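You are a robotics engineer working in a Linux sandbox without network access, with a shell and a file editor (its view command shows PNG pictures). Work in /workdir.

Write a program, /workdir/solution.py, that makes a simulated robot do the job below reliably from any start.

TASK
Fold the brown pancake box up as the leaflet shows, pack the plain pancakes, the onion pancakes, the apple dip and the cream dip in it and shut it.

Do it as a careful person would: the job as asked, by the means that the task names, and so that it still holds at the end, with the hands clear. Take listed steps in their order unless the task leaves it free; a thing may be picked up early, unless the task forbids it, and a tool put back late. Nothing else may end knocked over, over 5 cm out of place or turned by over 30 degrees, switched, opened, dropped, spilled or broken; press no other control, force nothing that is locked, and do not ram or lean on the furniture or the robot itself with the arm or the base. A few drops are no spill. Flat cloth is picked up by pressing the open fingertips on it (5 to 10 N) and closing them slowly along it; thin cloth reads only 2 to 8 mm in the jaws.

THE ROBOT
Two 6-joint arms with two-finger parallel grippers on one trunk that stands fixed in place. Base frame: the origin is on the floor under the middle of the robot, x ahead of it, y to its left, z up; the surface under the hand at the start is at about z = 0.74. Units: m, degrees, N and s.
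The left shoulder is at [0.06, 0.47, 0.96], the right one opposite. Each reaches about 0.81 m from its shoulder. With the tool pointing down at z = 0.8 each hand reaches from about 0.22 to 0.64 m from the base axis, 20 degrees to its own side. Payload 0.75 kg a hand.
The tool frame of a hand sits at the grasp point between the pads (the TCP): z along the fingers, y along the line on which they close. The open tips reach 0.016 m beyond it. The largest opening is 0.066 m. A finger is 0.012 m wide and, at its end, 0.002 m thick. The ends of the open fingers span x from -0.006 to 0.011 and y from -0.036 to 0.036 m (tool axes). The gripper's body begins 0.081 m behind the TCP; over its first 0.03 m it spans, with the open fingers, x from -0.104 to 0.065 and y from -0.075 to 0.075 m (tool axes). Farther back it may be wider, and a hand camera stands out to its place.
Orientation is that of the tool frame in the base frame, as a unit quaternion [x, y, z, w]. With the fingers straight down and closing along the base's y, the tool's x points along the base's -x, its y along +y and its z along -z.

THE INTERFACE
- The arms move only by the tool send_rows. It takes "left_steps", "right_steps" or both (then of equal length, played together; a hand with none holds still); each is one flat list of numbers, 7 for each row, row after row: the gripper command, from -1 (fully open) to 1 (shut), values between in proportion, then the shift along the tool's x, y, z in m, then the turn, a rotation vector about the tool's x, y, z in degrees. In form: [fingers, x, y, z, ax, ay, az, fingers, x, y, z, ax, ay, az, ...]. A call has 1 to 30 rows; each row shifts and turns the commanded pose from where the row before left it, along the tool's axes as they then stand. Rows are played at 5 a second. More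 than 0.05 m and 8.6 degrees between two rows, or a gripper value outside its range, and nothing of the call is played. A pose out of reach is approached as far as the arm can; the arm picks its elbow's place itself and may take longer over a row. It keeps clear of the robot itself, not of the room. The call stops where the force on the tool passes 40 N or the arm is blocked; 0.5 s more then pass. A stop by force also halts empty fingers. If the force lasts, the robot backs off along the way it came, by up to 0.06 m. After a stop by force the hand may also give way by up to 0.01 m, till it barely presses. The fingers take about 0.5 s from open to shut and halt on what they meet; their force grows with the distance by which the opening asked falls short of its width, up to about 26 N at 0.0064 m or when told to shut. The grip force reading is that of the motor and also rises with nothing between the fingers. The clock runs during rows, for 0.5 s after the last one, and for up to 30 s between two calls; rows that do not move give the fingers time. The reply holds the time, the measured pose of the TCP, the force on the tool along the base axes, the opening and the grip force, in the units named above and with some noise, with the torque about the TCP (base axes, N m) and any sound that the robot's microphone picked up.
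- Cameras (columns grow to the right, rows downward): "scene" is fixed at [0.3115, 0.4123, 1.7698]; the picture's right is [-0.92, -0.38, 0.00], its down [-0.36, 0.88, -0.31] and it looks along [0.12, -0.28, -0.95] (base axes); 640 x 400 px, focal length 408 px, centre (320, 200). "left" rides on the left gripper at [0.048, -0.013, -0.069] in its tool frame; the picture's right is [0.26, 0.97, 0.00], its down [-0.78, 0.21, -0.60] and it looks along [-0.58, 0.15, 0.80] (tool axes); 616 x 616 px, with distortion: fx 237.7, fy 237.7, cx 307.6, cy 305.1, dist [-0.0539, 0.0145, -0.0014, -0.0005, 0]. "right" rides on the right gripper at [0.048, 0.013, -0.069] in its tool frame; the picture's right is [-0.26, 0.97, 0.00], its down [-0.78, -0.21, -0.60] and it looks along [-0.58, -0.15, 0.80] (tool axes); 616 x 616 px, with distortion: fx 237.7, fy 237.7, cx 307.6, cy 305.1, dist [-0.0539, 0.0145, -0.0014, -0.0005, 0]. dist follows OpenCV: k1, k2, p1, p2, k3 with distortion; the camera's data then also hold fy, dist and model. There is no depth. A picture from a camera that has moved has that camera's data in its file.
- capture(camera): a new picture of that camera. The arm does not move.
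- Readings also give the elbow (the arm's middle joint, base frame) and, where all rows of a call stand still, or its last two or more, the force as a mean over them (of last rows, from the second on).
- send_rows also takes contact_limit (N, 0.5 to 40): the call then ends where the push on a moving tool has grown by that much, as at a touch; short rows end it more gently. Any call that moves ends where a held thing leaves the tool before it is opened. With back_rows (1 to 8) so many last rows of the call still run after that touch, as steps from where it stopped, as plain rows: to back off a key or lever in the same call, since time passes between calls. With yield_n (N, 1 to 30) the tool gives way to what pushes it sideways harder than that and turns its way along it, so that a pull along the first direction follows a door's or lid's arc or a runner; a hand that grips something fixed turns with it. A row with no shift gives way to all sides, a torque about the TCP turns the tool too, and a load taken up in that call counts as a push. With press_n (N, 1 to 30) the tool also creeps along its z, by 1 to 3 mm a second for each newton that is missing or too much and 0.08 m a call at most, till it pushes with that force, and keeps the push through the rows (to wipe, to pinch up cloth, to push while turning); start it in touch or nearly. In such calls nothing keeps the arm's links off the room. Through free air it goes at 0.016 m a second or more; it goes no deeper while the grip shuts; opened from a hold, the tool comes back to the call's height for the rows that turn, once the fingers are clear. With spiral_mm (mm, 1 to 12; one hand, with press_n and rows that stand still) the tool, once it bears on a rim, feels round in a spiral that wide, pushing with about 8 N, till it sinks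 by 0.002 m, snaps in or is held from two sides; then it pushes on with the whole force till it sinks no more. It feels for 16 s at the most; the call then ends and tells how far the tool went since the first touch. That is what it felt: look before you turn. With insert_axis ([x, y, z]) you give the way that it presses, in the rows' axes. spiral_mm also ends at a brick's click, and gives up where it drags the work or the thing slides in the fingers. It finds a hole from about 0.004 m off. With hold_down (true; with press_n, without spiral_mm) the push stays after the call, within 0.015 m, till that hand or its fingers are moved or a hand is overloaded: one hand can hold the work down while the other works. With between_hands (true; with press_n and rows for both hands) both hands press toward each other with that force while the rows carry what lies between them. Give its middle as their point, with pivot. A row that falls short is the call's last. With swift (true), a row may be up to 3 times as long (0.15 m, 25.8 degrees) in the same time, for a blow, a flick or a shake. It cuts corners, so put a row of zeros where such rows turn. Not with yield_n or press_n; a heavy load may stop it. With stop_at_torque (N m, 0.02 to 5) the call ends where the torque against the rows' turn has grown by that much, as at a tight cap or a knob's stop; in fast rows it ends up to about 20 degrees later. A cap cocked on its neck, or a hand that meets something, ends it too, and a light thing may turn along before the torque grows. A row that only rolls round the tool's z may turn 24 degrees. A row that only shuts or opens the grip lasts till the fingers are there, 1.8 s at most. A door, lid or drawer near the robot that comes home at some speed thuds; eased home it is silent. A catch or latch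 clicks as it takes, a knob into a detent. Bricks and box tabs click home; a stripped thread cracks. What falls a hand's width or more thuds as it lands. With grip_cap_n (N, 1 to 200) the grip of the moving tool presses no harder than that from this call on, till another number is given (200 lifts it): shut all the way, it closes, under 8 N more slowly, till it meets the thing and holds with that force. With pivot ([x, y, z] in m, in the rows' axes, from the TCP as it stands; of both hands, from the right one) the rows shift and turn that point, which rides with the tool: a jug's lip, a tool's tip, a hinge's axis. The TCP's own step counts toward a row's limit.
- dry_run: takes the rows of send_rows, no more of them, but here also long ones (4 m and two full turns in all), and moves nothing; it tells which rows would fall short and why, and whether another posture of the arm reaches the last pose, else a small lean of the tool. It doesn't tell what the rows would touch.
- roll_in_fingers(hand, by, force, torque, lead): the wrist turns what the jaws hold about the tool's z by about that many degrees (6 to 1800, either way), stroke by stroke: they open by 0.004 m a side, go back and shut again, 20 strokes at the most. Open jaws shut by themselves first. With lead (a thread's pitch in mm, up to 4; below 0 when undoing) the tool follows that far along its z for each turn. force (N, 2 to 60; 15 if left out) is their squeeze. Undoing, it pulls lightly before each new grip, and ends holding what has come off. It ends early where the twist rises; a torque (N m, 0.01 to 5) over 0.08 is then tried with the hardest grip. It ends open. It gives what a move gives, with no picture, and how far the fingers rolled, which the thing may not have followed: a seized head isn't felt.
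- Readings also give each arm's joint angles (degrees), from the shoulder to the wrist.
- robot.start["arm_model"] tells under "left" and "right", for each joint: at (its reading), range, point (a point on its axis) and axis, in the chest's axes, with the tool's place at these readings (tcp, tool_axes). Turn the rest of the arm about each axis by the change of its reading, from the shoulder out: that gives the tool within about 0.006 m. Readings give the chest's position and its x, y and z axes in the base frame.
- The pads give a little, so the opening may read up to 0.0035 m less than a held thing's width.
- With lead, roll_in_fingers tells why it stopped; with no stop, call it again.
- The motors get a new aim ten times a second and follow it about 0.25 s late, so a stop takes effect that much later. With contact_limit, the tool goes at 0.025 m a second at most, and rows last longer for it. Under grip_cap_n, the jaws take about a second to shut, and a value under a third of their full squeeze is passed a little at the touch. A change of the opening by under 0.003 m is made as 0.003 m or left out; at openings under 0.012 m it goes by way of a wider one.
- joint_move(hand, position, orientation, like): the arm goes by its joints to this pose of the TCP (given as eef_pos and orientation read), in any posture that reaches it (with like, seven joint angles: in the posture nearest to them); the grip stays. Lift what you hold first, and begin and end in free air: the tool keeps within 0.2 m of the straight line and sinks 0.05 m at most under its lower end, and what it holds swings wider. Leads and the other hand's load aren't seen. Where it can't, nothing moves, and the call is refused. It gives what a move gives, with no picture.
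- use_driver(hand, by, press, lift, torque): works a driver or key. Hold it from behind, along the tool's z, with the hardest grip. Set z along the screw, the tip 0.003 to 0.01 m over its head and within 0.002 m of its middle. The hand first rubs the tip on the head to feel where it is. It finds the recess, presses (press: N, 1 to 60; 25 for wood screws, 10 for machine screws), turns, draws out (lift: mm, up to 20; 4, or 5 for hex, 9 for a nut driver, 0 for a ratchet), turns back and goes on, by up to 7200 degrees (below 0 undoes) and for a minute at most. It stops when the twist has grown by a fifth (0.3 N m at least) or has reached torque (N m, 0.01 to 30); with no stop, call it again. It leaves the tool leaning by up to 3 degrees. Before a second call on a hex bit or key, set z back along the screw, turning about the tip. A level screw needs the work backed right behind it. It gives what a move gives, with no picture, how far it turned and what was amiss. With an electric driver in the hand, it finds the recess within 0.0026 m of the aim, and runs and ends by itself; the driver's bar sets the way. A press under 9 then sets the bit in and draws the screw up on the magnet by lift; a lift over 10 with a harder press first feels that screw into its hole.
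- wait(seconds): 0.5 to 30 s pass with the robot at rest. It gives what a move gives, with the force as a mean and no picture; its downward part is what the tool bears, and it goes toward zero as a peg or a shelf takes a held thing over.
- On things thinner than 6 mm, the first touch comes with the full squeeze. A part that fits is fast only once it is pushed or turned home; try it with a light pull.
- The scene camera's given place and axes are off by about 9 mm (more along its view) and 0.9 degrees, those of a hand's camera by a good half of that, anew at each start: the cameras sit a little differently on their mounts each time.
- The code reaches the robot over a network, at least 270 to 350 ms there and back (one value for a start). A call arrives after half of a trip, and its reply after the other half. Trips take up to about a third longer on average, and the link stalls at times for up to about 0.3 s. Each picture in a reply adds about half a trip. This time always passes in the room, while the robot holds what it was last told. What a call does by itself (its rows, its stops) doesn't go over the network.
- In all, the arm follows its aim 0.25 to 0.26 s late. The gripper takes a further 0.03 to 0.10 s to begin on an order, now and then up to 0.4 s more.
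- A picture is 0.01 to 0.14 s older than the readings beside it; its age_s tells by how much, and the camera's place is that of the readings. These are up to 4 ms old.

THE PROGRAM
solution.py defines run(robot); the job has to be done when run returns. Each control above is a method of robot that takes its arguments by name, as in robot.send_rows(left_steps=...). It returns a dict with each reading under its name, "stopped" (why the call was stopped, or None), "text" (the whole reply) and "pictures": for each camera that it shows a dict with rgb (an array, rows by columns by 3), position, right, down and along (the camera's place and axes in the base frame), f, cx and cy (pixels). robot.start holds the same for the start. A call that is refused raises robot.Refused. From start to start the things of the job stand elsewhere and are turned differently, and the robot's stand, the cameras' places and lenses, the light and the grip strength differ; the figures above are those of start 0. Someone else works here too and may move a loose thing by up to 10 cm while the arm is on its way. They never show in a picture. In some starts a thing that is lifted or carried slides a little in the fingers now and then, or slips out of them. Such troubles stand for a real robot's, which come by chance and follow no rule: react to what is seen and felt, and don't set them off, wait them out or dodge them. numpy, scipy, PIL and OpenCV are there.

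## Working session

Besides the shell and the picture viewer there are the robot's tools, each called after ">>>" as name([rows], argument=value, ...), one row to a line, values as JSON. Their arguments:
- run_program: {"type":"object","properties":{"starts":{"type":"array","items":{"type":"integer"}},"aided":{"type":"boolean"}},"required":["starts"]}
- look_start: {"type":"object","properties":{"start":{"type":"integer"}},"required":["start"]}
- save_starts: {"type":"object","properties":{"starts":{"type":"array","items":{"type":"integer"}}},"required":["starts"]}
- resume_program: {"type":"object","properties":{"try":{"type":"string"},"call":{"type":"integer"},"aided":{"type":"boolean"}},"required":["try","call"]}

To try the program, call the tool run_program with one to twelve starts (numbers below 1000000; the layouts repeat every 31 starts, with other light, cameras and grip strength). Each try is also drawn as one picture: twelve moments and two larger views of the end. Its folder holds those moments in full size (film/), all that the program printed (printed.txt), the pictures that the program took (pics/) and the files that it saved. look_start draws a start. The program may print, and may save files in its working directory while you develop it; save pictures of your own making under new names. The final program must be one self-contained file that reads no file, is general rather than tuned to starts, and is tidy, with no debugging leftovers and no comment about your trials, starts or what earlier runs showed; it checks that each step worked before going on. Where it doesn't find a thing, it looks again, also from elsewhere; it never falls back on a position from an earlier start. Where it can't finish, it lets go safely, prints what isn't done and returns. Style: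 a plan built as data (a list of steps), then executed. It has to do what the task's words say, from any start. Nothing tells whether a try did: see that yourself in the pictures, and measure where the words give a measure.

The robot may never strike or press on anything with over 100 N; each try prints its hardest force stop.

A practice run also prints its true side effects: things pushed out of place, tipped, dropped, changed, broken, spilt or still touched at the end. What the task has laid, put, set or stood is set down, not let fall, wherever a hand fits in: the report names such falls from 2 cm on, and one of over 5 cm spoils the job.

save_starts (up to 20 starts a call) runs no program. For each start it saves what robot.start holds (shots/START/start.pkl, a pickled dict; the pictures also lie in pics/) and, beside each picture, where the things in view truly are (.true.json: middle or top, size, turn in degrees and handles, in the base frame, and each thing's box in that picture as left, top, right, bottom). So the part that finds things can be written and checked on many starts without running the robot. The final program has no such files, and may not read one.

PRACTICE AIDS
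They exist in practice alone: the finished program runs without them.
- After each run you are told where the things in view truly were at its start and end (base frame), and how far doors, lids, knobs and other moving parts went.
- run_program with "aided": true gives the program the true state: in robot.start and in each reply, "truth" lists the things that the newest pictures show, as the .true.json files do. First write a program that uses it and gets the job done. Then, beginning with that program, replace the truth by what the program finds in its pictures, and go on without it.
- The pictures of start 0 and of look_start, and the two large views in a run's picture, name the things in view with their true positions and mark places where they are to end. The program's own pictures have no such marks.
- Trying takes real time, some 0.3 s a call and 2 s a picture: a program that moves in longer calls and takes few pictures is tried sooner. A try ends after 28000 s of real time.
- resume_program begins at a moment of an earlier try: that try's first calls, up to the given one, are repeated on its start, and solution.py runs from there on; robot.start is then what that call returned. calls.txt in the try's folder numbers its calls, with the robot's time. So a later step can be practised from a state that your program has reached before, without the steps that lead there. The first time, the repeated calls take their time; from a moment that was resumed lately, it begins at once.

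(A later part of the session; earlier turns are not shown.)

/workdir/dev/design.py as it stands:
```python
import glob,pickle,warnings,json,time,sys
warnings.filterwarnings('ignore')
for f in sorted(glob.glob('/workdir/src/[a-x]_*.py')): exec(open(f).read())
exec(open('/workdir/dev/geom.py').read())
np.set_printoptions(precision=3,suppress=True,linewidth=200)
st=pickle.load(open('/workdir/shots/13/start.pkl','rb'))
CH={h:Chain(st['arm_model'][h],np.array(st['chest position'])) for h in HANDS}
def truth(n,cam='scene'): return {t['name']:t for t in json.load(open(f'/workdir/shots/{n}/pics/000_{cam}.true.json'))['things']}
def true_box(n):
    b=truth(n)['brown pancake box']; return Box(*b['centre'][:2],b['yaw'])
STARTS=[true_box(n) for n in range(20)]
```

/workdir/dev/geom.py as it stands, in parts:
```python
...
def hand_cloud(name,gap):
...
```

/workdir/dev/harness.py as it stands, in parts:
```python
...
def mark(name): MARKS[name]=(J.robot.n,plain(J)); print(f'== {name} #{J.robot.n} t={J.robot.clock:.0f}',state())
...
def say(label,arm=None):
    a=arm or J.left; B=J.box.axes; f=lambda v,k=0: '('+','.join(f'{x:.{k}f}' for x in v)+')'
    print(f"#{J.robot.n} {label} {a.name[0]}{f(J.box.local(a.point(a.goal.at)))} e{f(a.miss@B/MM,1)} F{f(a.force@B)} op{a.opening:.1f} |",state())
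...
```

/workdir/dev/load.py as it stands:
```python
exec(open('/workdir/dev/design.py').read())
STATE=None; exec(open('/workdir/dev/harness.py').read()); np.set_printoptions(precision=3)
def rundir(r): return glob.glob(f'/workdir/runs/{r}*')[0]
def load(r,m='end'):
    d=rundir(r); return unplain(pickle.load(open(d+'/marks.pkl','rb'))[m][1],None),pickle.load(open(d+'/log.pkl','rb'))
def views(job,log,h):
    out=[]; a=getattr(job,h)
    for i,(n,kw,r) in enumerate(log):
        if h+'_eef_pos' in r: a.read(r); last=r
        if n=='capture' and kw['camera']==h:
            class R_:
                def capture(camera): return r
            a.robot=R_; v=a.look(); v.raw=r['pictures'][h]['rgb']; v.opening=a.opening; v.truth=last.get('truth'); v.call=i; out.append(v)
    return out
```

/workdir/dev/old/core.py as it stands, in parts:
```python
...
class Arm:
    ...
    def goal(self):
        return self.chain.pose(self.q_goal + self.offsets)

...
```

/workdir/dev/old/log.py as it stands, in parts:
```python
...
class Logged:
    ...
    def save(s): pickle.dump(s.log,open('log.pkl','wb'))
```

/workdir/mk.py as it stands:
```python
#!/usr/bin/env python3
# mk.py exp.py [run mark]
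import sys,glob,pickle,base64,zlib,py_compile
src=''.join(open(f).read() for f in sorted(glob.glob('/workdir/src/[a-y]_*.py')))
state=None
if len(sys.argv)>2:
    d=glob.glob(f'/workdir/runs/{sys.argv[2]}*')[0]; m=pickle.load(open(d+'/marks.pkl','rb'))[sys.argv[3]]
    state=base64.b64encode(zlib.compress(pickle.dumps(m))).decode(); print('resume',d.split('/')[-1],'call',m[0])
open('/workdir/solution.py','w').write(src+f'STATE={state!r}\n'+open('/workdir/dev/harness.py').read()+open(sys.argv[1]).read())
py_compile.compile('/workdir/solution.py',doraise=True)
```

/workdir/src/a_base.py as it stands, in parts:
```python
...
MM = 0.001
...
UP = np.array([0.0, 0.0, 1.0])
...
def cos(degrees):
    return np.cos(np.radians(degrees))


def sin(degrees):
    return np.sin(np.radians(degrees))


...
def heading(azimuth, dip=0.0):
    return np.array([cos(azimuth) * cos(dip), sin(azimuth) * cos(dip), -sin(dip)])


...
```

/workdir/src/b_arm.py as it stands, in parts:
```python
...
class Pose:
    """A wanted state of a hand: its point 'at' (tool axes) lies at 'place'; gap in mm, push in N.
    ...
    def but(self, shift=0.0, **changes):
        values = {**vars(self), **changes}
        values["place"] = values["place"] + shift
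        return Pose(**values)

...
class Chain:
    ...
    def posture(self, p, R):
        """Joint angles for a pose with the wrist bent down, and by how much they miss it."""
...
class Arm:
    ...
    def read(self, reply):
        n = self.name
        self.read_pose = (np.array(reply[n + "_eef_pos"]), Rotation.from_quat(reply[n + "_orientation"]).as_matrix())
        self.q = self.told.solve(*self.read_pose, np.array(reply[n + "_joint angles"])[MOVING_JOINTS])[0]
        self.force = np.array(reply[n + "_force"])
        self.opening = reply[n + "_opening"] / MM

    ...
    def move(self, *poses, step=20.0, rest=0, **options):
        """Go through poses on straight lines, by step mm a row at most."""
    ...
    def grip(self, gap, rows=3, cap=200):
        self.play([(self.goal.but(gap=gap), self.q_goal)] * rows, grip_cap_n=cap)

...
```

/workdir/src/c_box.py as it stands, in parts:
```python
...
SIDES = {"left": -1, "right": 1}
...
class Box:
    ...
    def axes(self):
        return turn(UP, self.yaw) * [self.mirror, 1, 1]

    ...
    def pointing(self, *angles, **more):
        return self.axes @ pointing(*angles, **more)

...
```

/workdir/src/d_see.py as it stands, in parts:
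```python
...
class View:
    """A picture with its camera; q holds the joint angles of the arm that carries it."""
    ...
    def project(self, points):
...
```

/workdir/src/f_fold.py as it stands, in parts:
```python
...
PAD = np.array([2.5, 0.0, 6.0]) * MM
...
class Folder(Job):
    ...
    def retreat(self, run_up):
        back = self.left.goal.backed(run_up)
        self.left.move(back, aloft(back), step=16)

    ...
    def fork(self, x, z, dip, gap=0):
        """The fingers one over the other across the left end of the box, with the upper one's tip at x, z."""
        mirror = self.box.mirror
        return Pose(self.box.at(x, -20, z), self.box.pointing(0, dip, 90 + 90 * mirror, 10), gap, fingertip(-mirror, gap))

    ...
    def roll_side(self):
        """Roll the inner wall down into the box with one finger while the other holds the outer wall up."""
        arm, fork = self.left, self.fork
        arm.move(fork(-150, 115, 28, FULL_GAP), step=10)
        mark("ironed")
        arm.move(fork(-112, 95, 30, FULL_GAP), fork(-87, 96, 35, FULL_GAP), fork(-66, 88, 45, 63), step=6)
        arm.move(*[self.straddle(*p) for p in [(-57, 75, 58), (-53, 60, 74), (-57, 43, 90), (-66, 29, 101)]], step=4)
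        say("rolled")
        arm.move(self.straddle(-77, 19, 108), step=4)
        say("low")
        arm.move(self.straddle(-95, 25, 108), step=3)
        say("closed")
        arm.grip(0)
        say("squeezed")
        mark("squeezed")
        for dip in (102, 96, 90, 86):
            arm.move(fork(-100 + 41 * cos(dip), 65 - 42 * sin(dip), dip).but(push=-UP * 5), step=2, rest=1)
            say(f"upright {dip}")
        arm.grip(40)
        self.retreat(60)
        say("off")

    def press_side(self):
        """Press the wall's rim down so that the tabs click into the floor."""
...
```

>>> resume_program(try="043_start13", call=254, aided=true)

```text
start 13: the program ran to its end; ended at 729 s after 16 calls; force stops 0; side effects: cake box left roll is still touched; picture: runs/044_start13/film.png
truly, at the start (base frame, m): brown pancake box middle [0.341, 0.166, 0.741], turned -86.0 degrees; plain pancakes middle [0.478, -0.209, 0.757], turned 86.0 degrees; brown pancake box inside top [0.345, 0.166, 0.743], turned -86.0 degrees; onion pancakes middle [0.578, -0.133, 0.757], turned 86.0 degrees; apple dip middle [0.483, -0.127, 0.757], turned 86.0 degrees; cream dip middle [0.573, -0.215, 0.757], turned 86.0 degrees; brown pancake box right front ear middle [0.251, 0.028, 0.741], turned to -0.0 degrees (shut 90.0, open 0.0); brown pancake box front wall middle [0.241, 0.159, 0.741], turned to 0.0 degrees (shut 90.0, open 0.0); brown pancake box right outer wall middle [0.35, 0.031, 0.741], turned to 0.0 degrees (shut 90.0, open 0.0); brown pancake box right wall top middle [0.352, -0.004, 0.741], turned to 0.0 degrees (shut 90.0, open 0.0); small red tray middle [0.528, -0.171, 0.746], turned 86.0 degrees; brown pancake box right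 inner wall middle [0.355, -0.038, 0.741], turned to 0.0 degrees (shut 90.0, open 0.0); brown pancake box right back ear middle [0.449, 0.042, 0.741], turned to 0.0 degrees (shut 90.0, open 0.0); brown pancake box back wall middle [0.441, 0.172, 0.741], turned to -0.0 degrees (shut 90.0, open 0.0); brown pancake box left front ear middle [0.233, 0.29, 0.741], turned to -0.0 degrees (shut 90.0, open 0.0); brown pancake box left outer wall middle [0.332, 0.3, 0.741], turned to 0.0 degrees (shut 90.0, open 0.0)
truly, at the end (base frame, m): brown pancake box middle [0.425, 0.197, 0.741], turned 97.0 degrees; plain pancakes middle [0.478, -0.209, 0.757], turned 86.0 degrees; brown pancake box inside top [0.422, 0.196, 0.743], turned 97.0 degrees; onion pancakes middle [0.578, -0.133, 0.757], turned 86.0 degrees; apple dip middle [0.483, -0.127, 0.757], turned 86.0 degrees; cream dip middle [0.573, -0.215, 0.757], turned 86.0 degrees; brown pancake box left wall top middle [0.438, 0.098, 0.804], turned to 94.8 degrees (shut 90.0, open 0.0); brown pancake box left inner wall middle [0.437, 0.101, 0.773], turned to 85.3 degrees (shut 90.0, open 0.0); brown pancake box left outer wall middle [0.438, 0.094, 0.773], turned to 89.9 degrees (shut 90.0, open 0.0); brown pancake box left front ear middle [0.475, 0.102, 0.772], turned to 89.7 degrees (shut 90.0, open 0.0); brown pancake box right inner wall middle [0.412, 0.308, 0.806], turned to 66.1 degrees (shut 90.0, open 0.0); brown pancake box right lid wing middle [0.343, 0.303, 0.874], turned to 0.2 degrees (shut 90.0, open 0.0); brown pancake box right wall top middle [0.408, 0.338, 0.794], turned to 45.8 degrees (shut 90.0, open 0.0); brown pancake box left lid wing middle [0.372, 0.074, 0.874], turned to 1.4 degrees (shut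 90.0, open 0.0); brown pancake box right front ear middle [0.451, 0.301, 0.772], turned to 89.0 degrees (shut 90.0, open 0.0); brown pancake box right outer wall middle [0.411, 0.319, 0.766], turned to 51.5 degrees (shut 90.0, open 0.0)
truly, parts that move: brown pancake box right front ear turns from 90 (shut) to 0 (open) degrees: -0 at the start, -0 to 95.2 on the way, 89 at the end; brown pancake box front wall turns from 90 (shut) to 0 (open) degrees: 0 at the start, 0 to 89.9 on the way, 89.9 at the end; brown pancake box right outer wall turns from 90 (shut) to 0 (open) degrees: 0 at the start, 0 to 90.4 on the way, 51.5 at the end; brown pancake box right wall top turns from 90 (shut) to 0 (open) degrees: 0 at the start, -0.3 to 91.1 on the way, 45.8 at the end; brown pancake box right inner wall turns from 90 (shut) to 0 (open) degrees: 0 at the start, 0 to 112 on the way, 66.1 at the end; brown pancake box right back ear turns from 90 (shut) to 0 (open) degrees: 0 at the start, 0 to 91 on the way, 87.2 at the end; brown pancake box back wall turns from 90 (shut) to 0 (open) degrees: -0 at the start, -0 to 89.7 on the way, 89.7 at the end; brown pancake box left front ear turns from 90 (shut) to 0 (open) degrees: -0 at the start, -0 to 89.9 on the way, 89.7 at the end
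== ironed #255 t=694 d(6,5,-0) bw~89 fw~90 lwt=95 liw=86 low=90 lfe=90 rwt=42 riw=34 row=50 rfe=90 rbe=87
#257 rolled l(-65,-22,31) e(1.1,-2.5,1.9) F(-5,8,4) op45.6 | d(6,5,-0) bw~89 lwt=95 rfe=90 riw=58 rwt=80 row=89 liw=86 low=90 lfe=90 rbe=90 fw=90
#258 low l(-75,-22,21) e(2.2,-2.4,2.3) F(-5,8,4) op41.2 | d(6,5,-0) bw~89 fw~90 lwt=95 rfe=90 riw=62 row=89 rwt=91 liw=86 low=90 lfe=90 rbe=90
#259 closed l(-90,-22,26) e(4.6,-2.5,0.8) F(9,-11,-3) op22.5 | d(6,5,-0) bw~89 fw~90 lwt=95 rfe=90 riw=99 row=90 rwt=72 liw=86 low=90 lfe=90 rbe=90
#260 squeezed l(-94,-23,27) e(1.3,-2.6,1.5) F(6,-8,-3) op15.5 | d(6,5,-0) bw~89 fw~90 lwt=95 rfe=90 riw=111 row=90 rwt=69 liw=86 low=90 lfe=90 rbe=90
== squeezed #260 t=708 d(6,5,-0) bw~89 fw~90 lwt=95 rfe=90 riw=111 row=90 rwt=69 liw=86 low=90 lfe=90 rbe=90
#261 upright 102 l(-103,-23,29) e(5.6,-2.8,5.1) F(7,-6,5) op11.6 | d(6,5,-0) bw~89 fw~90 lwt=95 rfe=90 riw=112 row=90 rwt=68 liw=85 low=90 lfe=90 rbe=90
#262 upright 96 l(-102,-23,28) e(2.7,-2.5,5.1) F(5,-6,6) op9.1 | d(6,5,-0) bw~89 fw~90 lwt=95 rfe=90 riw=112 row=90 rwt=68 liw=85 low=90 lfe=90 rbe=90
#263 upright 90 l(-101,-23,28) e(-1.2,-2.8,4.9) F(3,-4,8) op8.4 | d(6,5,-0) bw~89 fw~90 lwt=95 rfe=90 riw=112 row=90 rwt=68 liw=85 low=90 lfe=90 rbe=90
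#264 upright 86 l(-101,-23,28) e(-3.6,-2.6,4.6) F(-1,-3,10) op8.7 | d(6,5,-0) bw~89 fw~90 lwt=95 rfe=90 riw=112 row=90 rwt=68 liw=85 low=90 lfe=90 rbe=90
#266 off l(-101,-31,116) e(0.5,-0.4,0.8) F(2,-1,-7) op39.8 | d(6,5,-0) fw~90 lwt=95 liw=85 low=90 lfe=90 riw=66 rwt=49 rfe=89 row=52
#269 pressed l(-97,-16,64) e(0.9,-1.2,0.3) F(-2,3,30) op43.5 | d(6,5,-0) bw~89 fw~90 lwt=95 riw=74 liw=85 low=90 lfe=90 rfe=89 rwt=46 row=52 rbe=87
== side2 #270 t=729 d(6,5,-0) fw~90 lwt=95 liw=85 low=90 lfe=90 riw=66 rwt=46 rfe=89 row=52
== end #270 t=729 d(6,5,-0) fw~90 lwt=95 liw=85 low=90 lfe=90 riw=66 rwt=46 rfe=89 row=52
```

```bash
cd /workdir; cat > ex/l.py <<'E'
def main(j):
    L=j.left
    for cap in (8,4,2):
        L.grip(0,rows=4,cap=cap); say(f'cap {cap}')
    for dip in (100, 90):
        L.move(j.fork(-97.5 + 38 * cos(dip), 65 - 42 * sin(dip), dip), step=2, rest=1); say(f"upright {dip}")
    L.move(L.goal.but(shift=-UP*0.004),step=1,rest=1); say('down')
    L.grip(0,rows=4,cap=1); say(f'cap 1')
    L.grip(40); say('open'); j.retreat(60)
    j.press_side(); mark('side2')
E
./mk.py ex/l.py 044_start13 squeezed
```

```text
resume 044_start13 call 260
```

>>> resume_program(try="044_start13", call=260, aided=true)

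```text
start 13: the program ran to its end; ended at 740 s after 16 calls; force stops 0; side effects: cake box left roll is still touched; picture: runs/045_start13/film.png
truly, at the start (base frame, m): brown pancake box middle [0.341, 0.166, 0.741], turned -86.0 degrees; plain pancakes middle [0.478, -0.209, 0.757], turned 86.0 degrees; brown pancake box inside top [0.345, 0.166, 0.743], turned -86.0 degrees; onion pancakes middle [0.578, -0.133, 0.757], turned 86.0 degrees; apple dip middle [0.483, -0.127, 0.757], turned 86.0 degrees; cream dip middle [0.573, -0.215, 0.757], turned 86.0 degrees; brown pancake box right front ear middle [0.251, 0.028, 0.741], turned to -0.0 degrees (shut 90.0, open 0.0); brown pancake box front wall middle [0.241, 0.159, 0.741], turned to 0.0 degrees (shut 90.0, open 0.0); brown pancake box right outer wall middle [0.35, 0.031, 0.741], turned to 0.0 degrees (shut 90.0, open 0.0); brown pancake box right wall top middle [0.352, -0.004, 0.741], turned to 0.0 degrees (shut 90.0, open 0.0); small red tray middle [0.528, -0.171, 0.746], turned 86.0 degrees; brown pancake box right inner wall middle [0.355, -0.038, 0.741], turned to 0.0 degrees (shut 90.0, open 0.0); brown pancake box right back ear middle [0.449, 0.042, 0.741], turned to 0.0 degrees (shut 90.0, open 0.0); brown pancake box back wall middle [0.441, 0.172, 0.741], turned to -0.0 degrees (shut 90.0, open 0.0); brown pancake box left front ear middle [0.233, 0.29, 0.741], turned to -0.0 degrees (shut 90.0, open 0.0); brown pancake box left outer wall middle [0.332, 0.3, 0.741], turned to 0.0 degrees (shut 90.0, open 0.0)
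truly, at the end (base frame, m): brown pancake box middle [0.425, 0.196, 0.741], turned 97.0 degrees; plain pancakes middle [0.478, -0.209, 0.757], turned 86.0 degrees; brown pancake box inside top [0.421, 0.196, 0.743], turned 97.0 degrees; onion pancakes middle [0.578, -0.133, 0.757], turned 86.0 degrees; apple dip middle [0.483, -0.127, 0.757], turned 86.0 degrees; cream dip middle [0.573, -0.215, 0.757], turned 86.0 degrees; brown pancake box left wall top middle [0.437, 0.097, 0.804], turned to 93.8 degrees (shut 90.0, open 0.0); brown pancake box left inner wall middle [0.436, 0.1, 0.773], turned to 85.5 degrees (shut 90.0, open 0.0); brown pancake box left outer wall middle [0.437, 0.093, 0.773], turned to 89.7 degrees (shut 90.0, open 0.0); brown pancake box left front ear middle [0.475, 0.101, 0.772], turned to 89.6 degrees (shut 90.0, open 0.0); brown pancake box left back ear middle [0.399, 0.092, 0.772], turned to 89.6 degrees (shut 90.0, open 0.0); brown pancake box right wall top middle [0.412, 0.295, 0.804], turned to 91.3 degrees (shut 90.0, open 0.0); brown pancake box right lid wing middle [0.342, 0.302, 0.874], turned to 0.2 degrees (shut 90.0, open 0.0); brown pancake box right inner wall middle [0.413, 0.292, 0.773], turned to 88.1 degrees (shut 90.0, open 0.0); brown pancake box right outer wall middle [0.412, 0.299, 0.773], turned to 89.6 degrees (shut 90.0, open 0.0); brown pancake box left lid wing middle [0.371, 0.073, 0.874], turned to 1.4 degrees (shut 90.0, open 0.0)
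truly, parts that move: brown pancake box right front ear turns from 90 (shut) to 0 (open) degrees: -0 at the start, -0 to 90.2 on the way, 89.6 at the end; brown pancake box front wall turns from 90 (shut) to 0 (open) degrees: 0 at the start, 0 to 0 on the way, 0 at the end; brown pancake box right outer wall turns from 90 (shut) to 0 (open) degrees: 0 at the start, 0 to 90.4 on the way, 89.6 at the end; brown pancake box right wall top turns from 90 (shut) to 0 (open) degrees: 0 at the start, 0 to 91.3 on the way, 91.3 at the end; brown pancake box right inner wall turns from 90 (shut) to 0 (open) degrees: 0 at the start, 0 to 111.1 on the way, 88.1 at the end; brown pancake box right back ear turns from 90 (shut) to 0 (open) degrees: 0 at the start, 0 to 90 on the way, 89.6 at the end; brown pancake box back wall turns from 90 (shut) to 0 (open) degrees: -0 at the start, -0 to -0 on the way, -0 at the end; brown pancake box left front ear turns from 90 (shut) to 0 (open) degrees: -0 at the start, -0 to 89.9 on the way, 89.6 at the end
#261 cap 8 l(-94,-23,27) e(1.2,-2.6,1.8) F(3,-5,-4) op16.0 | d(6,5,-0) bw~89 fw~90 lwt=95 rfe=90 riw=111 row=90 rwt=69 liw=86 low=90 lfe=90 lbe=90 rbe=90
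#262 cap 4 l(-94,-23,27) e(1.2,-2.6,1.9) F(2,-1,-3) op16.2 | d(6,5,-0) bw~89 fw~90 lwt=95 rfe=90 riw=110 row=90 rwt=70 liw=86 low=90 lfe=90 lbe=90 rbe=90
#263 cap 2 l(-94,-23,27) e(1.2,-2.6,2.0) F(3,-4,-2) op16.4 | d(6,5,-0) bw~89 fw~90 lwt=95 rfe=90 riw=110 row=90 rwt=70 liw=86 low=90 lfe=90 lbe=90 rbe=90
#264 STOP stopped in row 4 (left hand): the held thing left the tool; the commanded pose is now the measured one
#266 upright 100 l(-103,-20,23) e(1.1,0.4,-0.2) F(7,-10,1) op12.3 | d(6,5,-0) bw~90 fw~90 lwt=94 rfe=90 riw=105 row=90 rwt=76 liw=86 low=90 lfe=90 lbe=90 rbe=90
#267 upright 90 l(-101,-20,21) e(-3.5,0.1,-1.6) F(1,-5,-0) op9.7 | d(7,5,-0) bw~89 fw~89 lwt=94 rfe=90 riw=104 row=90 rwt=76 liw=86 low=90 lfe=90 lbe=90 rbe=90
#268 down l(-101,-19,17) e(-3.3,0.9,-1.6) F(-2,4,6) op9.4 | d(7,5,-0) bw~89 fw~89 lwt=94 rfe=90 riw=103 row=90 liw=86 low=90 rwt=77 lfe=90 lbe=90 rbe=90
#269 cap 1 l(-101,-19,17) e(-3.3,0.9,-1.7) F(-2,3,6) op9.2 | d(7,5,-0) bw~89 fw~89 lwt=94 rfe=90 riw=103 row=90 liw=86 low=90 rwt=77 lfe=90 lbe=90 rbe=90
#270 open l(-100,-18,16) e(-2.8,1.9,-3.3) F(-3,4,3) op40.3 | d(7,5,-0) bw~89 fw~89 lwt=94 rfe=90 riw=102 row=90 liw=86 low=90 rwt=77 lfe=90 lbe=90 rbe=90
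#275 NOTE heard: click, click
#275 pressed l(-97,-14,64) e(1.2,0.5,-0.4) F(-2,4,28) op43.7 | d(7,5,-0) bw~89 fw~89 lwt=94 rwt=91 liw=86 low=90 riw=88 row=90 lfe=90 rfe=90 lbe=90 rbe=90
== side2 #276 t=739 d(7,5,-0) bw~89 fw~89 lwt=94 liw=86 low=90 lfe=90 lbe=90 rwt=91 riw=88 row=90
== end #276 t=739 d(7,5,-0) bw~89 fw~89 lwt=94 liw=86 low=90 lfe=90 lbe=90 rwt=91 riw=88 row=90
```

```bash
cd /workdir
python3 - <<'E'
p='src/f_fold.py'; s=open(p).read()
a=s.index('        mark("squeezed")'); b=s.index("        arm.grip(40)\n")
s=s[:a]+'''        arm.grip(0, cap=2)
        arm.move(fork(-106.5, 24, 100), fork(-100, 22, 90), fork(-100, 17, 90), step=2, rest=2)
        say("seated")
'''+s[b:]
open(p,'w').write(s)
E
cat > /tmp/v1.py <<'E'
exec(open('/workdir/dev/design.py').read())
from PIL import Image
T=truth(13)
for k,t in T.items():
    if 'pancakes' in k or 'dip' in k or 'tray' in k or 'inside' in k: print(t)
rows=[]
for n in range(20):
    s=pickle.load(open(f'/workdir/shots/{n}/start.pkl','rb')); t=truth(n)['small red tray']; v=View(s['pictures']['scene'])
    c=v.project(np.array(t['centre'])).astype(int); im=s['pictures']['scene']['rgb']
    crop=cv2.getRectSubPix(im,(100,100),tuple(map(float,c))); rows.append(cv2.resize(crop,None,fx=2,fy=2,interpolation=cv2.INTER_CUBIC))
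Image.fromarray(np.vstack([np.hstack(rows[i:i+5]) for i in range(0,20,5)])).save('/tmp/tr.png')
rows=[]
for n in (0,3,5,7,11,13):
    s=pickle.load(open(f'/workdir/shots/{n}/start.pkl','rb')); rows.append(cv2.resize(s['pictures']['right']['rgb'],None,fx=.65,fy=.65,interpolation=cv2.INTER_AREA))
Image.fromarray(np.vstack([np.hstack(rows[i:i+3]) for i in (0,3)])).save('/tmp/tr2.png')
E
python3 /tmp/v1.py
```

```text
{'name': 'plain pancakes', 'centre': [0.478, -0.209, 0.757], 'size': [0.057, 0.057, 0.026], 'yaw': 86.0, 'tilt': 0, 'foot_top_z': [0.744, 0.77], 'box': [351, 119, 371, 138]}
{'name': 'brown pancake box inside', 'top': [0.345, 0.166, 0.743], 'size': [0.162, 0.111], 'yaw': -86.0}
{'name': 'onion pancakes', 'centre': [0.578, -0.133, 0.757], 'size': [0.057, 0.057, 0.026], 'yaw': 86.0, 'tilt': 0, 'foot_top_z': [0.744, 0.77], 'box': [309, 122, 329, 143]}
{'name': 'apple dip', 'centre': [0.483, -0.127, 0.757], 'size': [0.055, 0.055, 0.027], 'yaw': 86.0, 'tilt': 0, 'foot_top_z': [0.744, 0.771], 'box': [337, 138, 353, 158]}
{'name': 'cream dip', 'centre': [0.573, -0.215, 0.757], 'size': [0.055, 0.055, 0.027], 'yaw': 86.0, 'tilt': 0, 'foot_top_z': [0.744, 0.771], 'box': [325, 103, 344, 122]}
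{'name': 'small red tray', 'centre': [0.528, -0.171, 0.746], 'size': [0.17, 0.2, 0.012], 'yaw': 86.0, 'tilt': 0, 'foot_top_z': [0.74, 0.752], 'box': [298, 98, 382, 170]}Traceback (most recent call last):
  File "/tmp/v1.py", line 8, in <module>
    s=pickle.load(open(f'/workdir/shots/{n}/start.pkl','rb')); t=truth(n)['small red tray']; v=View(s['pictures']['scene'])
                                                                 ~~~~~~~~^^^^^^^^^^^^^^^^^^
KeyError: 'small red tray'
```

View /tmp/tr.png

```text
The path /tmp/tr.png does not exist. Please provide a valid path.
```

View /tmp/tr2.png

```text
The path /tmp/tr2.png does not exist. Please provide a valid path.
```

```bash
cd /workdir; python3 - <<'E'
s=open('/tmp/v1.py').read()
s=s.replace("t=truth(n)['small red tray']","t={**truth(n,'left'),**truth(n,'right'),**truth(n)}; t=t.get('small red tray',t.get('plain pancakes'))")
s=s.replace("for k,t in T.items():","for k,t in {}.items():")
exec(s)
E
```

```text
(no output)
```

View /tmp/tr.png

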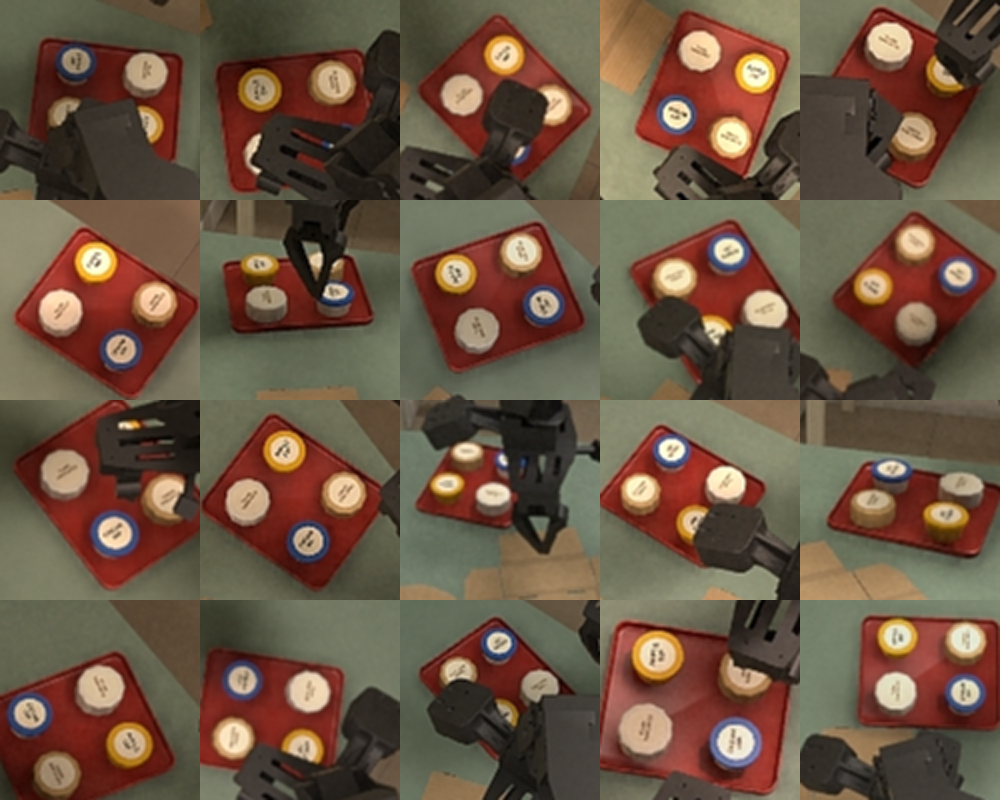

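View /tmp/tr2.png

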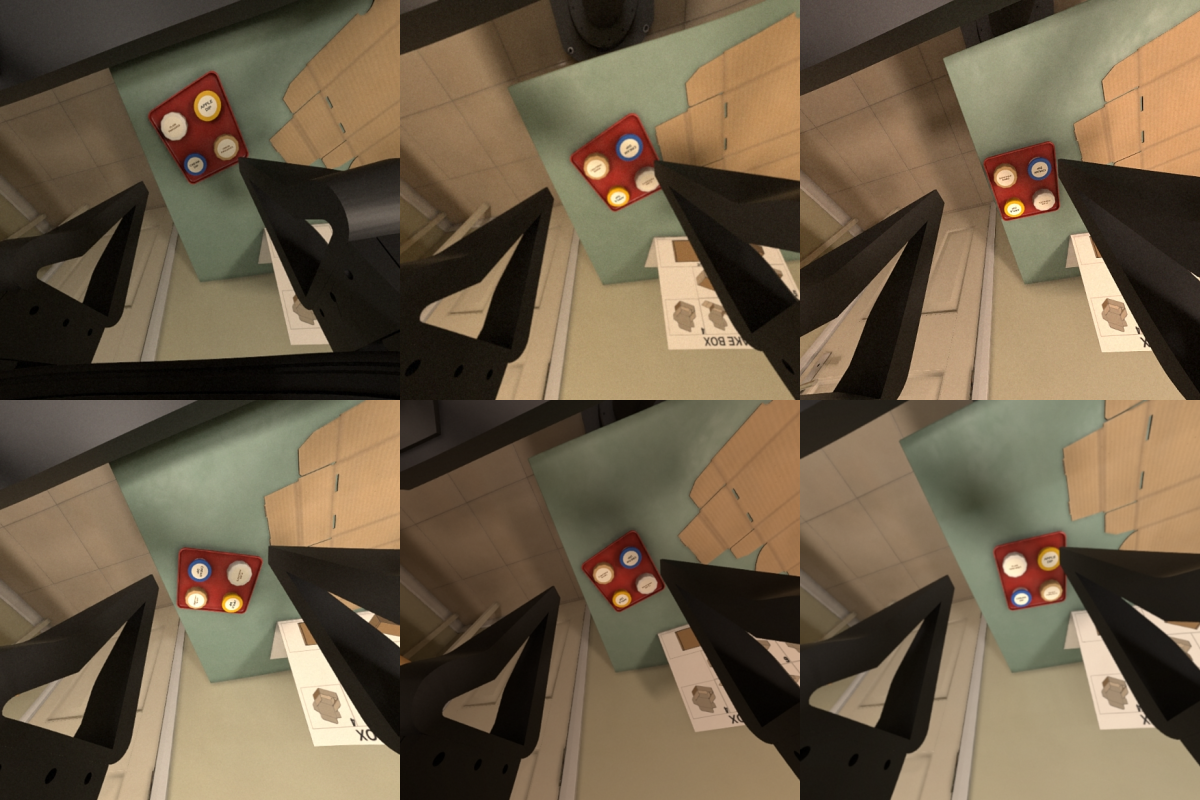

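```bash
cd /workdir; cat >> dev/design.py <<'E'
def all_truth(n): return {**truth(n,'left'),**truth(n,'right'),**truth(n)}
NAMES=['plain pancakes','onion pancakes','apple dip','cream dip']
E
cat > /tmp/s3.py <<'E'
exec(open('/workdir/dev/design.py').read())
C=CH['right']; P,tag=hand_cloud('right',66)
def test(foot,az,dip,roll,others):
    p=Pose(foot+UP*0.016,pointing(az,dip,roll),66,PAD)
    q,m=C.posture(p.tcp,p.axes)
    if m>.001: return None
    W=P@p.axes.T+p.tcp
    c=min([np.hypot(np.maximum(np.linalg.norm(W[:,:2]-o[:2],axis=1)-.0285,0),np.maximum(W[:,2]-.771,0)).min()/MM for o in others]+[50])
    return q,c
for n in range(20):
    T=all_truth(n); F=[np.array([*T[k]['centre'][:2],.744]) for k in NAMES if k in T]; out=[]
    for i,f in enumerate(F):
        a0=np.degrees(np.arctan2(f[1]+.47,f[0]-.06)); best=None
        for dip in range(70,25,-5):
            R=[(r[1],da,r[0]) for da in (0,-12,12,-24,24) for r in [test(f,a0+da,dip,-90,F[i+1:])] if r and r[0][1]<67 and r[0][2]>25]
            if R: r=max(R,key=lambda r:r[0]); best=f"{np.hypot(f[0]-.06,f[1]+.47):.3f} d{dip} a{r[1]} c{r[0]:.0f} q{r[2][1]:.0f},{r[2][2]:.0f}"; break
        out.append(best)
    print(n,' | '.join(map(str,out)))
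for s in [(0.31,0.11),(0.30,0.10),(0.29,0.10)]:
    f=np.array([*s,.74]); a0=np.degrees(np.arctan2(f[1]+.47,f[0]-.06)); print(s,[(d,r[0].round(0)[[1,2,4]]) for d in (75,70,65,60,45) for r in [test(f,a0,d,-90,[])] if r])
E
time python3 /tmp/s3.py
```

```text
0 0.365 d70 a24 c29 q21,131 | 0.490 d70 a24 c15 q35,101 | 0.415 d70 a0 c50 q26,121 | 0.448 d70 a0 c50 q29,113
1 0.473 d70 a-24 c22 q33,106 | 0.512 d70 a0 c25 q37,97 | 0.546 d70 a0 c48 q42,87 | 0.433 d70 a0 c50 q27,117
2 0.550 d70 a-24 c20 q44,84 | 0.496 d70 a-24 c15 q36,99 | 0.581 d70 a24 c43 q49,73 | 0.460 d70 a0 c50 q31,110
3 0.629 d70 a24 c13 q59,52 | 0.508 d70 a24 c23 q38,96 | 0.598 d70 a24 c49 q52,67 | 0.544 d70 a0 c50 q42,88
4 0.474 d70 a0 c24 q32,107 | 0.447 d70 a12 c21 q29,113 | 0.398 d70 a0 c50 q24,125 | 0.516 d70 a0 c50 q38,96
5 0.630 d70 a24 c15 q59,51 | 0.504 d70 a12 c28 q36,99 | 0.581 d70 a12 c50 q48,75 | 0.560 d70 a0 c50 q44,83
6 0.480 d70 a-24 c11 q34,104 | 0.370 d70 a24 c15 q21,130 | 0.465 d70 a24 c42 q32,107 | 0.388 d70 a0 c50 q23,127
7 0.532 d70 a-24 c19 q41,89 | 0.490 d70 a-24 c20 q35,101 | 0.570 d70 a-24 c42 q47,77 | 0.445 d70 a0 c50 q29,114
8 0.518 d70 a0 c29 q38,95 | 0.639 d70 a24 c20 q62,46 | 0.590 d70 a-12 c50 q50,72 | 0.574 d70 a0 c50 q46,78
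9 0.640 d70 a0 c19 q60,50 | 0.627 d70 a-24 c24 q59,53 | 0.694 d55 a-12 c19 q66,44 | 0.567 d70 a0 c50 q45,80
10 0.605 d70 a-24 c10 q54,63 | 0.493 d70 a24 c17 q36,100 | 0.588 d70 a-12 c43 q49,72 | 0.514 d70 a0 c50 q37,96
11 0.572 d70 a-24 c10 q47,76 | 0.463 d70 a24 c15 q32,108 | 0.558 d70 a-12 c42 q44,83 | 0.480 d70 a0 c50 q33,106
12 0.634 d70 a0 c19 q59,53 | 0.621 d70 a-24 c24 q57,56 | 0.688 d60 a0 c23 q67,40 | 0.561 d70 a0 c50 q44,82
13 0.493 d70 a24 c27 q36,100 | 0.618 d70 a24 c15 q56,58 | 0.545 d70 a0 c50 q42,87 | 0.573 d70 a0 c50 q46,78
14 0.447 d70 a0 c30 q29,114 | 0.569 d70 a24 c18 q47,77 | 0.516 d70 a-12 c50 q38,95 | 0.507 d70 a0 c50 q37,98
15 0.516 d70 a-24 c23 q39,94 | 0.542 d70 a-12 c20 q42,88 | 0.463 d70 a0 c50 q31,110 | 0.588 d70 a0 c50 q49,73
16 0.564 d70 a0 c24 q45,81 | 0.516 d70 a-24 c23 q39,94 | 0.483 d70 a0 c50 q33,105 | 0.592 d70 a0 c50 q50,71
17 0.503 d70 a12 c27 q36,99 | 0.628 d70 a24 c16 q59,53 | 0.569 d70 a-12 c50 q46,79 | 0.570 d70 a0 c50 q46,79
18 0.518 d70 a24 c16 q39,93 | 0.392 d70 a12 c30 q23,126 | 0.468 d70 a12 c50 q32,108 | 0.451 d70 a0 c50 q30,113
19 0.538 d70 a-24 c11 q42,87 | 0.424 d70 a24 c18 q27,118 | 0.518 d70 a24 c44 q39,93 | 0.448 d70 a0 c50 q29,113
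(0.31, 0.11) [(75, array([63., 44., 58.])), (70, array([58., 54., 47.])), (65, array([55., 62., 38.])), (60, array([53., 69., 28.])), (45, array([50., 83.,  2.]))]
(0.3, 0.1) [(75, array([59., 52., 54.])), (70, array([55., 61., 44.])), (65, array([53., 68., 35.])), (60, array([51., 74., 26.])), (45, array([48., 87.,  0.]))]
(0.29, 0.1) [(75, array([58., 54., 53.])), (70, array([55., 62., 43.])), (65, array([52., 69., 34.])), (60, array([50., 75., 25.])), (45, array([48., 88.,  1.]))]
real	0m1.668s
user	0m1.717s
sys	0m0.076s
```

```bash
cd /workdir; cat > src/d_tubs.py <<'E'

TUB_RADIUS, TUB_HEIGHT = 27.8, 26.5
TRAY_FLOOR = 4.0
RAYS = np.array([heading(azimuth)[:2] for azimuth in range(0, 360, 10)])


def level_picture(view, middle, half):
    """The logarithm of the colours on a level square round a point, a cell for each mm."""
    offsets = np.arange(-half, half + 1) * MM
    grid = middle + np.dstack([*np.meshgrid(offsets, offsets, indexing="ij"), np.zeros((len(offsets),) * 2)])
    pixels = view.project(grid).astype(np.float32)
    return np.log(cv2.remap(view.rgb, pixels[..., 0], pixels[..., 1], cv2.INTER_LINEAR) + 8)


def on_rings(picture, cell, radii):
    """A picture's values along rays from a cell: rays by radii by colours."""
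    cells = (cell + RAYS[:, None] * np.asarray(radii)[:, None]).astype(np.float32)
    return cv2.remap(picture, cells[..., 1], cells[..., 0], cv2.INTER_LINEAR, borderMode=cv2.BORDER_REPLICATE)


def roundness(picture):
    """For each cell, how plainly a rim of a tub's size runs round it."""
    rows, columns = np.gradient(cv2.GaussianBlur(picture, (0, 0), 1.2), axis=(0, 1))
    score = 0
    for ray in RAYS:
        edge = np.minimum(np.linalg.norm(rows * ray[0] + columns * ray[1], axis=2), 0.06)
        score += cv2.warpAffine(edge, np.c_[np.eye(2), -TUB_RADIUS * ray[::-1]], edge.shape)
    return score / len(RAYS) / 0.06
E
cat > dev/t_tub.py <<'E'
exec(open('/workdir/dev/load.py').read())
from PIL import Image
from scipy.ndimage import maximum_filter
ims=[]
for n in range(20):
    s=pickle.load(open(f'/workdir/shots/{n}/start.pkl','rb')); v=View(s['pictures']['right']); T=all_truth(n)
    mid=np.array([0.44,-0.14,0.7705]); P=level_picture(v,mid,230); S=roundness(P)
    white=cv2.blur(P.min(2),(25,25)); S2=S*(white>white.max()-0.9)
    pk=np.argwhere((S2==maximum_filter(S2,41))&(S2>0.3)); pk=sorted(pk,key=lambda c:-S[tuple(c)])[:6]; txt=''
    im=np.clip(np.exp(P)*1.2,0,255).astype(np.uint8).copy()
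    for c in pk:
        xy=mid[:2]+(c-230)*MM; k=min([k for k in NAMES if k in T],key=lambda k:np.linalg.norm(xy-T[k]['centre'][:2])); d=np.linalg.norm(xy-T[k]['centre'][:2])/MM
        lab=np.percentile(on_rings(P,c,[8,12,15]).reshape(-1,3),70,axis=0); ring=np.median(on_rings(P,c,[24.]).reshape(-1,3),0)
        txt+=f"\n   {k[:5] if d<45 else '-----'} {S[tuple(c)]:.2f} lab{(lab-lab[1]).round(2)} {lab[1]-white.max():.2f} ring{(ring-lab).round(2)}"; cv2.circle(im,tuple(map(int,c[::-1])),28,(0,255,0),1)
    if n<7: print(n,txt)
    ims.append(cv2.resize(im,None,fx=.65,fy=.65))
Image.fromarray(np.vstack([np.hstack(ims[i:i+4]) for i in range(0,12,4)])).save('/tmp/tr.png')
E
time python3 dev/t_tub.py
```

```text
0 
   apple 1.00 lab[ 0.12  0.   -0.19] 0.26 ring[-0.17 -0.37 -1.44]
   apple 1.00 lab[ 0.11  0.   -0.19] 0.27 ring[-0.15 -0.36 -1.32]
   apple 1.00 lab[ 0.11  0.   -0.18] 0.27 ring[-0.12 -0.32 -1.34]
   apple 1.00 lab[ 0.11  0.   -0.19] 0.26 ring[-0.13 -0.34 -1.3 ]
   apple 1.00 lab[ 0.11  0.   -0.19] 0.26 ring[-0.15 -0.35 -1.39]
   apple 1.00 lab[ 0.11  0.   -0.19] 0.26 ring[-0.17 -0.37 -1.37]
1 
   plain 1.00 lab[ 0.13  0.   -0.22] 0.24 ring[-0.06 -0.06 -0.02]
   plain 1.00 lab[ 0.13  0.   -0.22] 0.24 ring[-0.06 -0.06 -0.01]
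   plain 1.00 lab[ 0.13  0.   -0.22] 0.24 ring[-0.06 -0.06 -0.01]
   plain 1.00 lab[ 0.13  0.   -0.22] 0.24 ring[-0.05 -0.05 -0.01]
   plain 1.00 lab[ 0.13  0.   -0.22] 0.24 ring[-0.05 -0.05 -0.01]
   plain 1.00 lab[ 0.13  0.   -0.22] 0.24 ring[-0.05 -0.06 -0.02]
2 
   cream 1.00 lab[ 0.16  0.   -0.2 ] 0.15 ring[-0.95 -0.91 -0.36]
   cream 1.00 lab[ 0.16  0.   -0.19] 0.16 ring[-1.21 -0.93 -0.32]
   cream 1.00 lab[ 0.16  0.   -0.19] 0.16 ring[-1.2  -0.95 -0.35]
   cream 1.00 lab[ 0.16  0.   -0.19] 0.16 ring[-1.12 -0.94 -0.35]
   cream 1.00 lab[ 0.16  0.   -0.19] 0.16 ring[-1.09 -0.92 -0.34]
   cream 1.00 lab[ 0.16  0.   -0.2 ] 0.16 ring[-1.02 -0.92 -0.36]
3 
   cream 1.00 lab[ 0.13  0.   -0.23] 0.18 ring[-1.2  -0.9  -0.34]
   cream 1.00 lab[ 0.13  0.   -0.22] 0.18 ring[-1.19 -0.93 -0.36]
   cream 1.00 lab[ 0.13  0.   -0.21] 0.17 ring[-1.17 -0.93 -0.36]
   cream 1.00 lab[ 0.13  0.   -0.24] 0.17 ring[-1.21 -0.89 -0.36]
   cream 1.00 lab[ 0.14  0.   -0.23] 0.17 ring[-1.25 -0.88 -0.35]
   cream 1.00 lab[ 0.13  0.   -0.24] 0.18 ring[-1.26 -0.89 -0.35]
4 
   onion 1.00 lab[ 0.18  0.   -0.23] 0.07 ring[-0.22 -0.34 -0.58]
   onion 1.00 lab[ 0.17  0.   -0.23] 0.07 ring[-0.24 -0.36 -0.61]
   onion 1.00 lab[ 0.18  0.   -0.23] 0.05 ring[-0.19 -0.31 -0.53]
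   onion 1.00 lab[ 0.17  0.   -0.23] 0.06 ring[-0.2  -0.31 -0.53]
   onion 1.00 lab[ 0.18  0.   -0.23] 0.06 ring[-0.21 -0.33 -0.55]
   onion 1.00 lab[ 0.18  0.   -0.23] 0.07 ring[-0.22 -0.34 -0.56]
5 
   onion 1.00 lab[ 0.17  0.   -0.22] 0.09 ring[-0.2  -0.32 -0.54]
   onion 1.00 lab[ 0.18  0.   -0.21] 0.08 ring[-0.19 -0.31 -0.53]
   onion 1.00 lab[ 0.18  0.   -0.21] 0.08 ring[-0.19 -0.31 -0.52]
   onion 1.00 lab[ 0.18  0.   -0.22] 0.08 ring[-0.2  -0.31 -0.53]
   onion 1.00 lab[ 0.17  0.   -0.22] 0.10 ring[-0.2  -0.32 -0.53]
   onion 1.00 lab[ 0.18  0.   -0.22] 0.09 ring[-0.18 -0.3  -0.52]
6 
   cream 1.00 lab[ 0.15  0.   -0.19] 0.29 ring[-1.21 -0.9  -0.33]
   cream 1.00 lab[ 0.15  0.   -0.19] 0.29 ring[-1.27 -0.9  -0.33]
   cream 1.00 lab[ 0.14  0.   -0.19] 0.30 ring[-1.29 -0.91 -0.32]
   cream 1.00 lab[ 0.15  0.   -0.19] 0.28 ring[-1.23 -0.92 -0.33]
   cream 1.00 lab[ 0.15  0.   -0.19] 0.29 ring[-1.26 -0.89 -0.32]
   cream 1.00 lab[ 0.15  0.   -0.19] 0.29 ring[-1.28 -0.9  -0.3 ]
real	0m5.930s
user	0m5.517s
sys	0m0.946s
```

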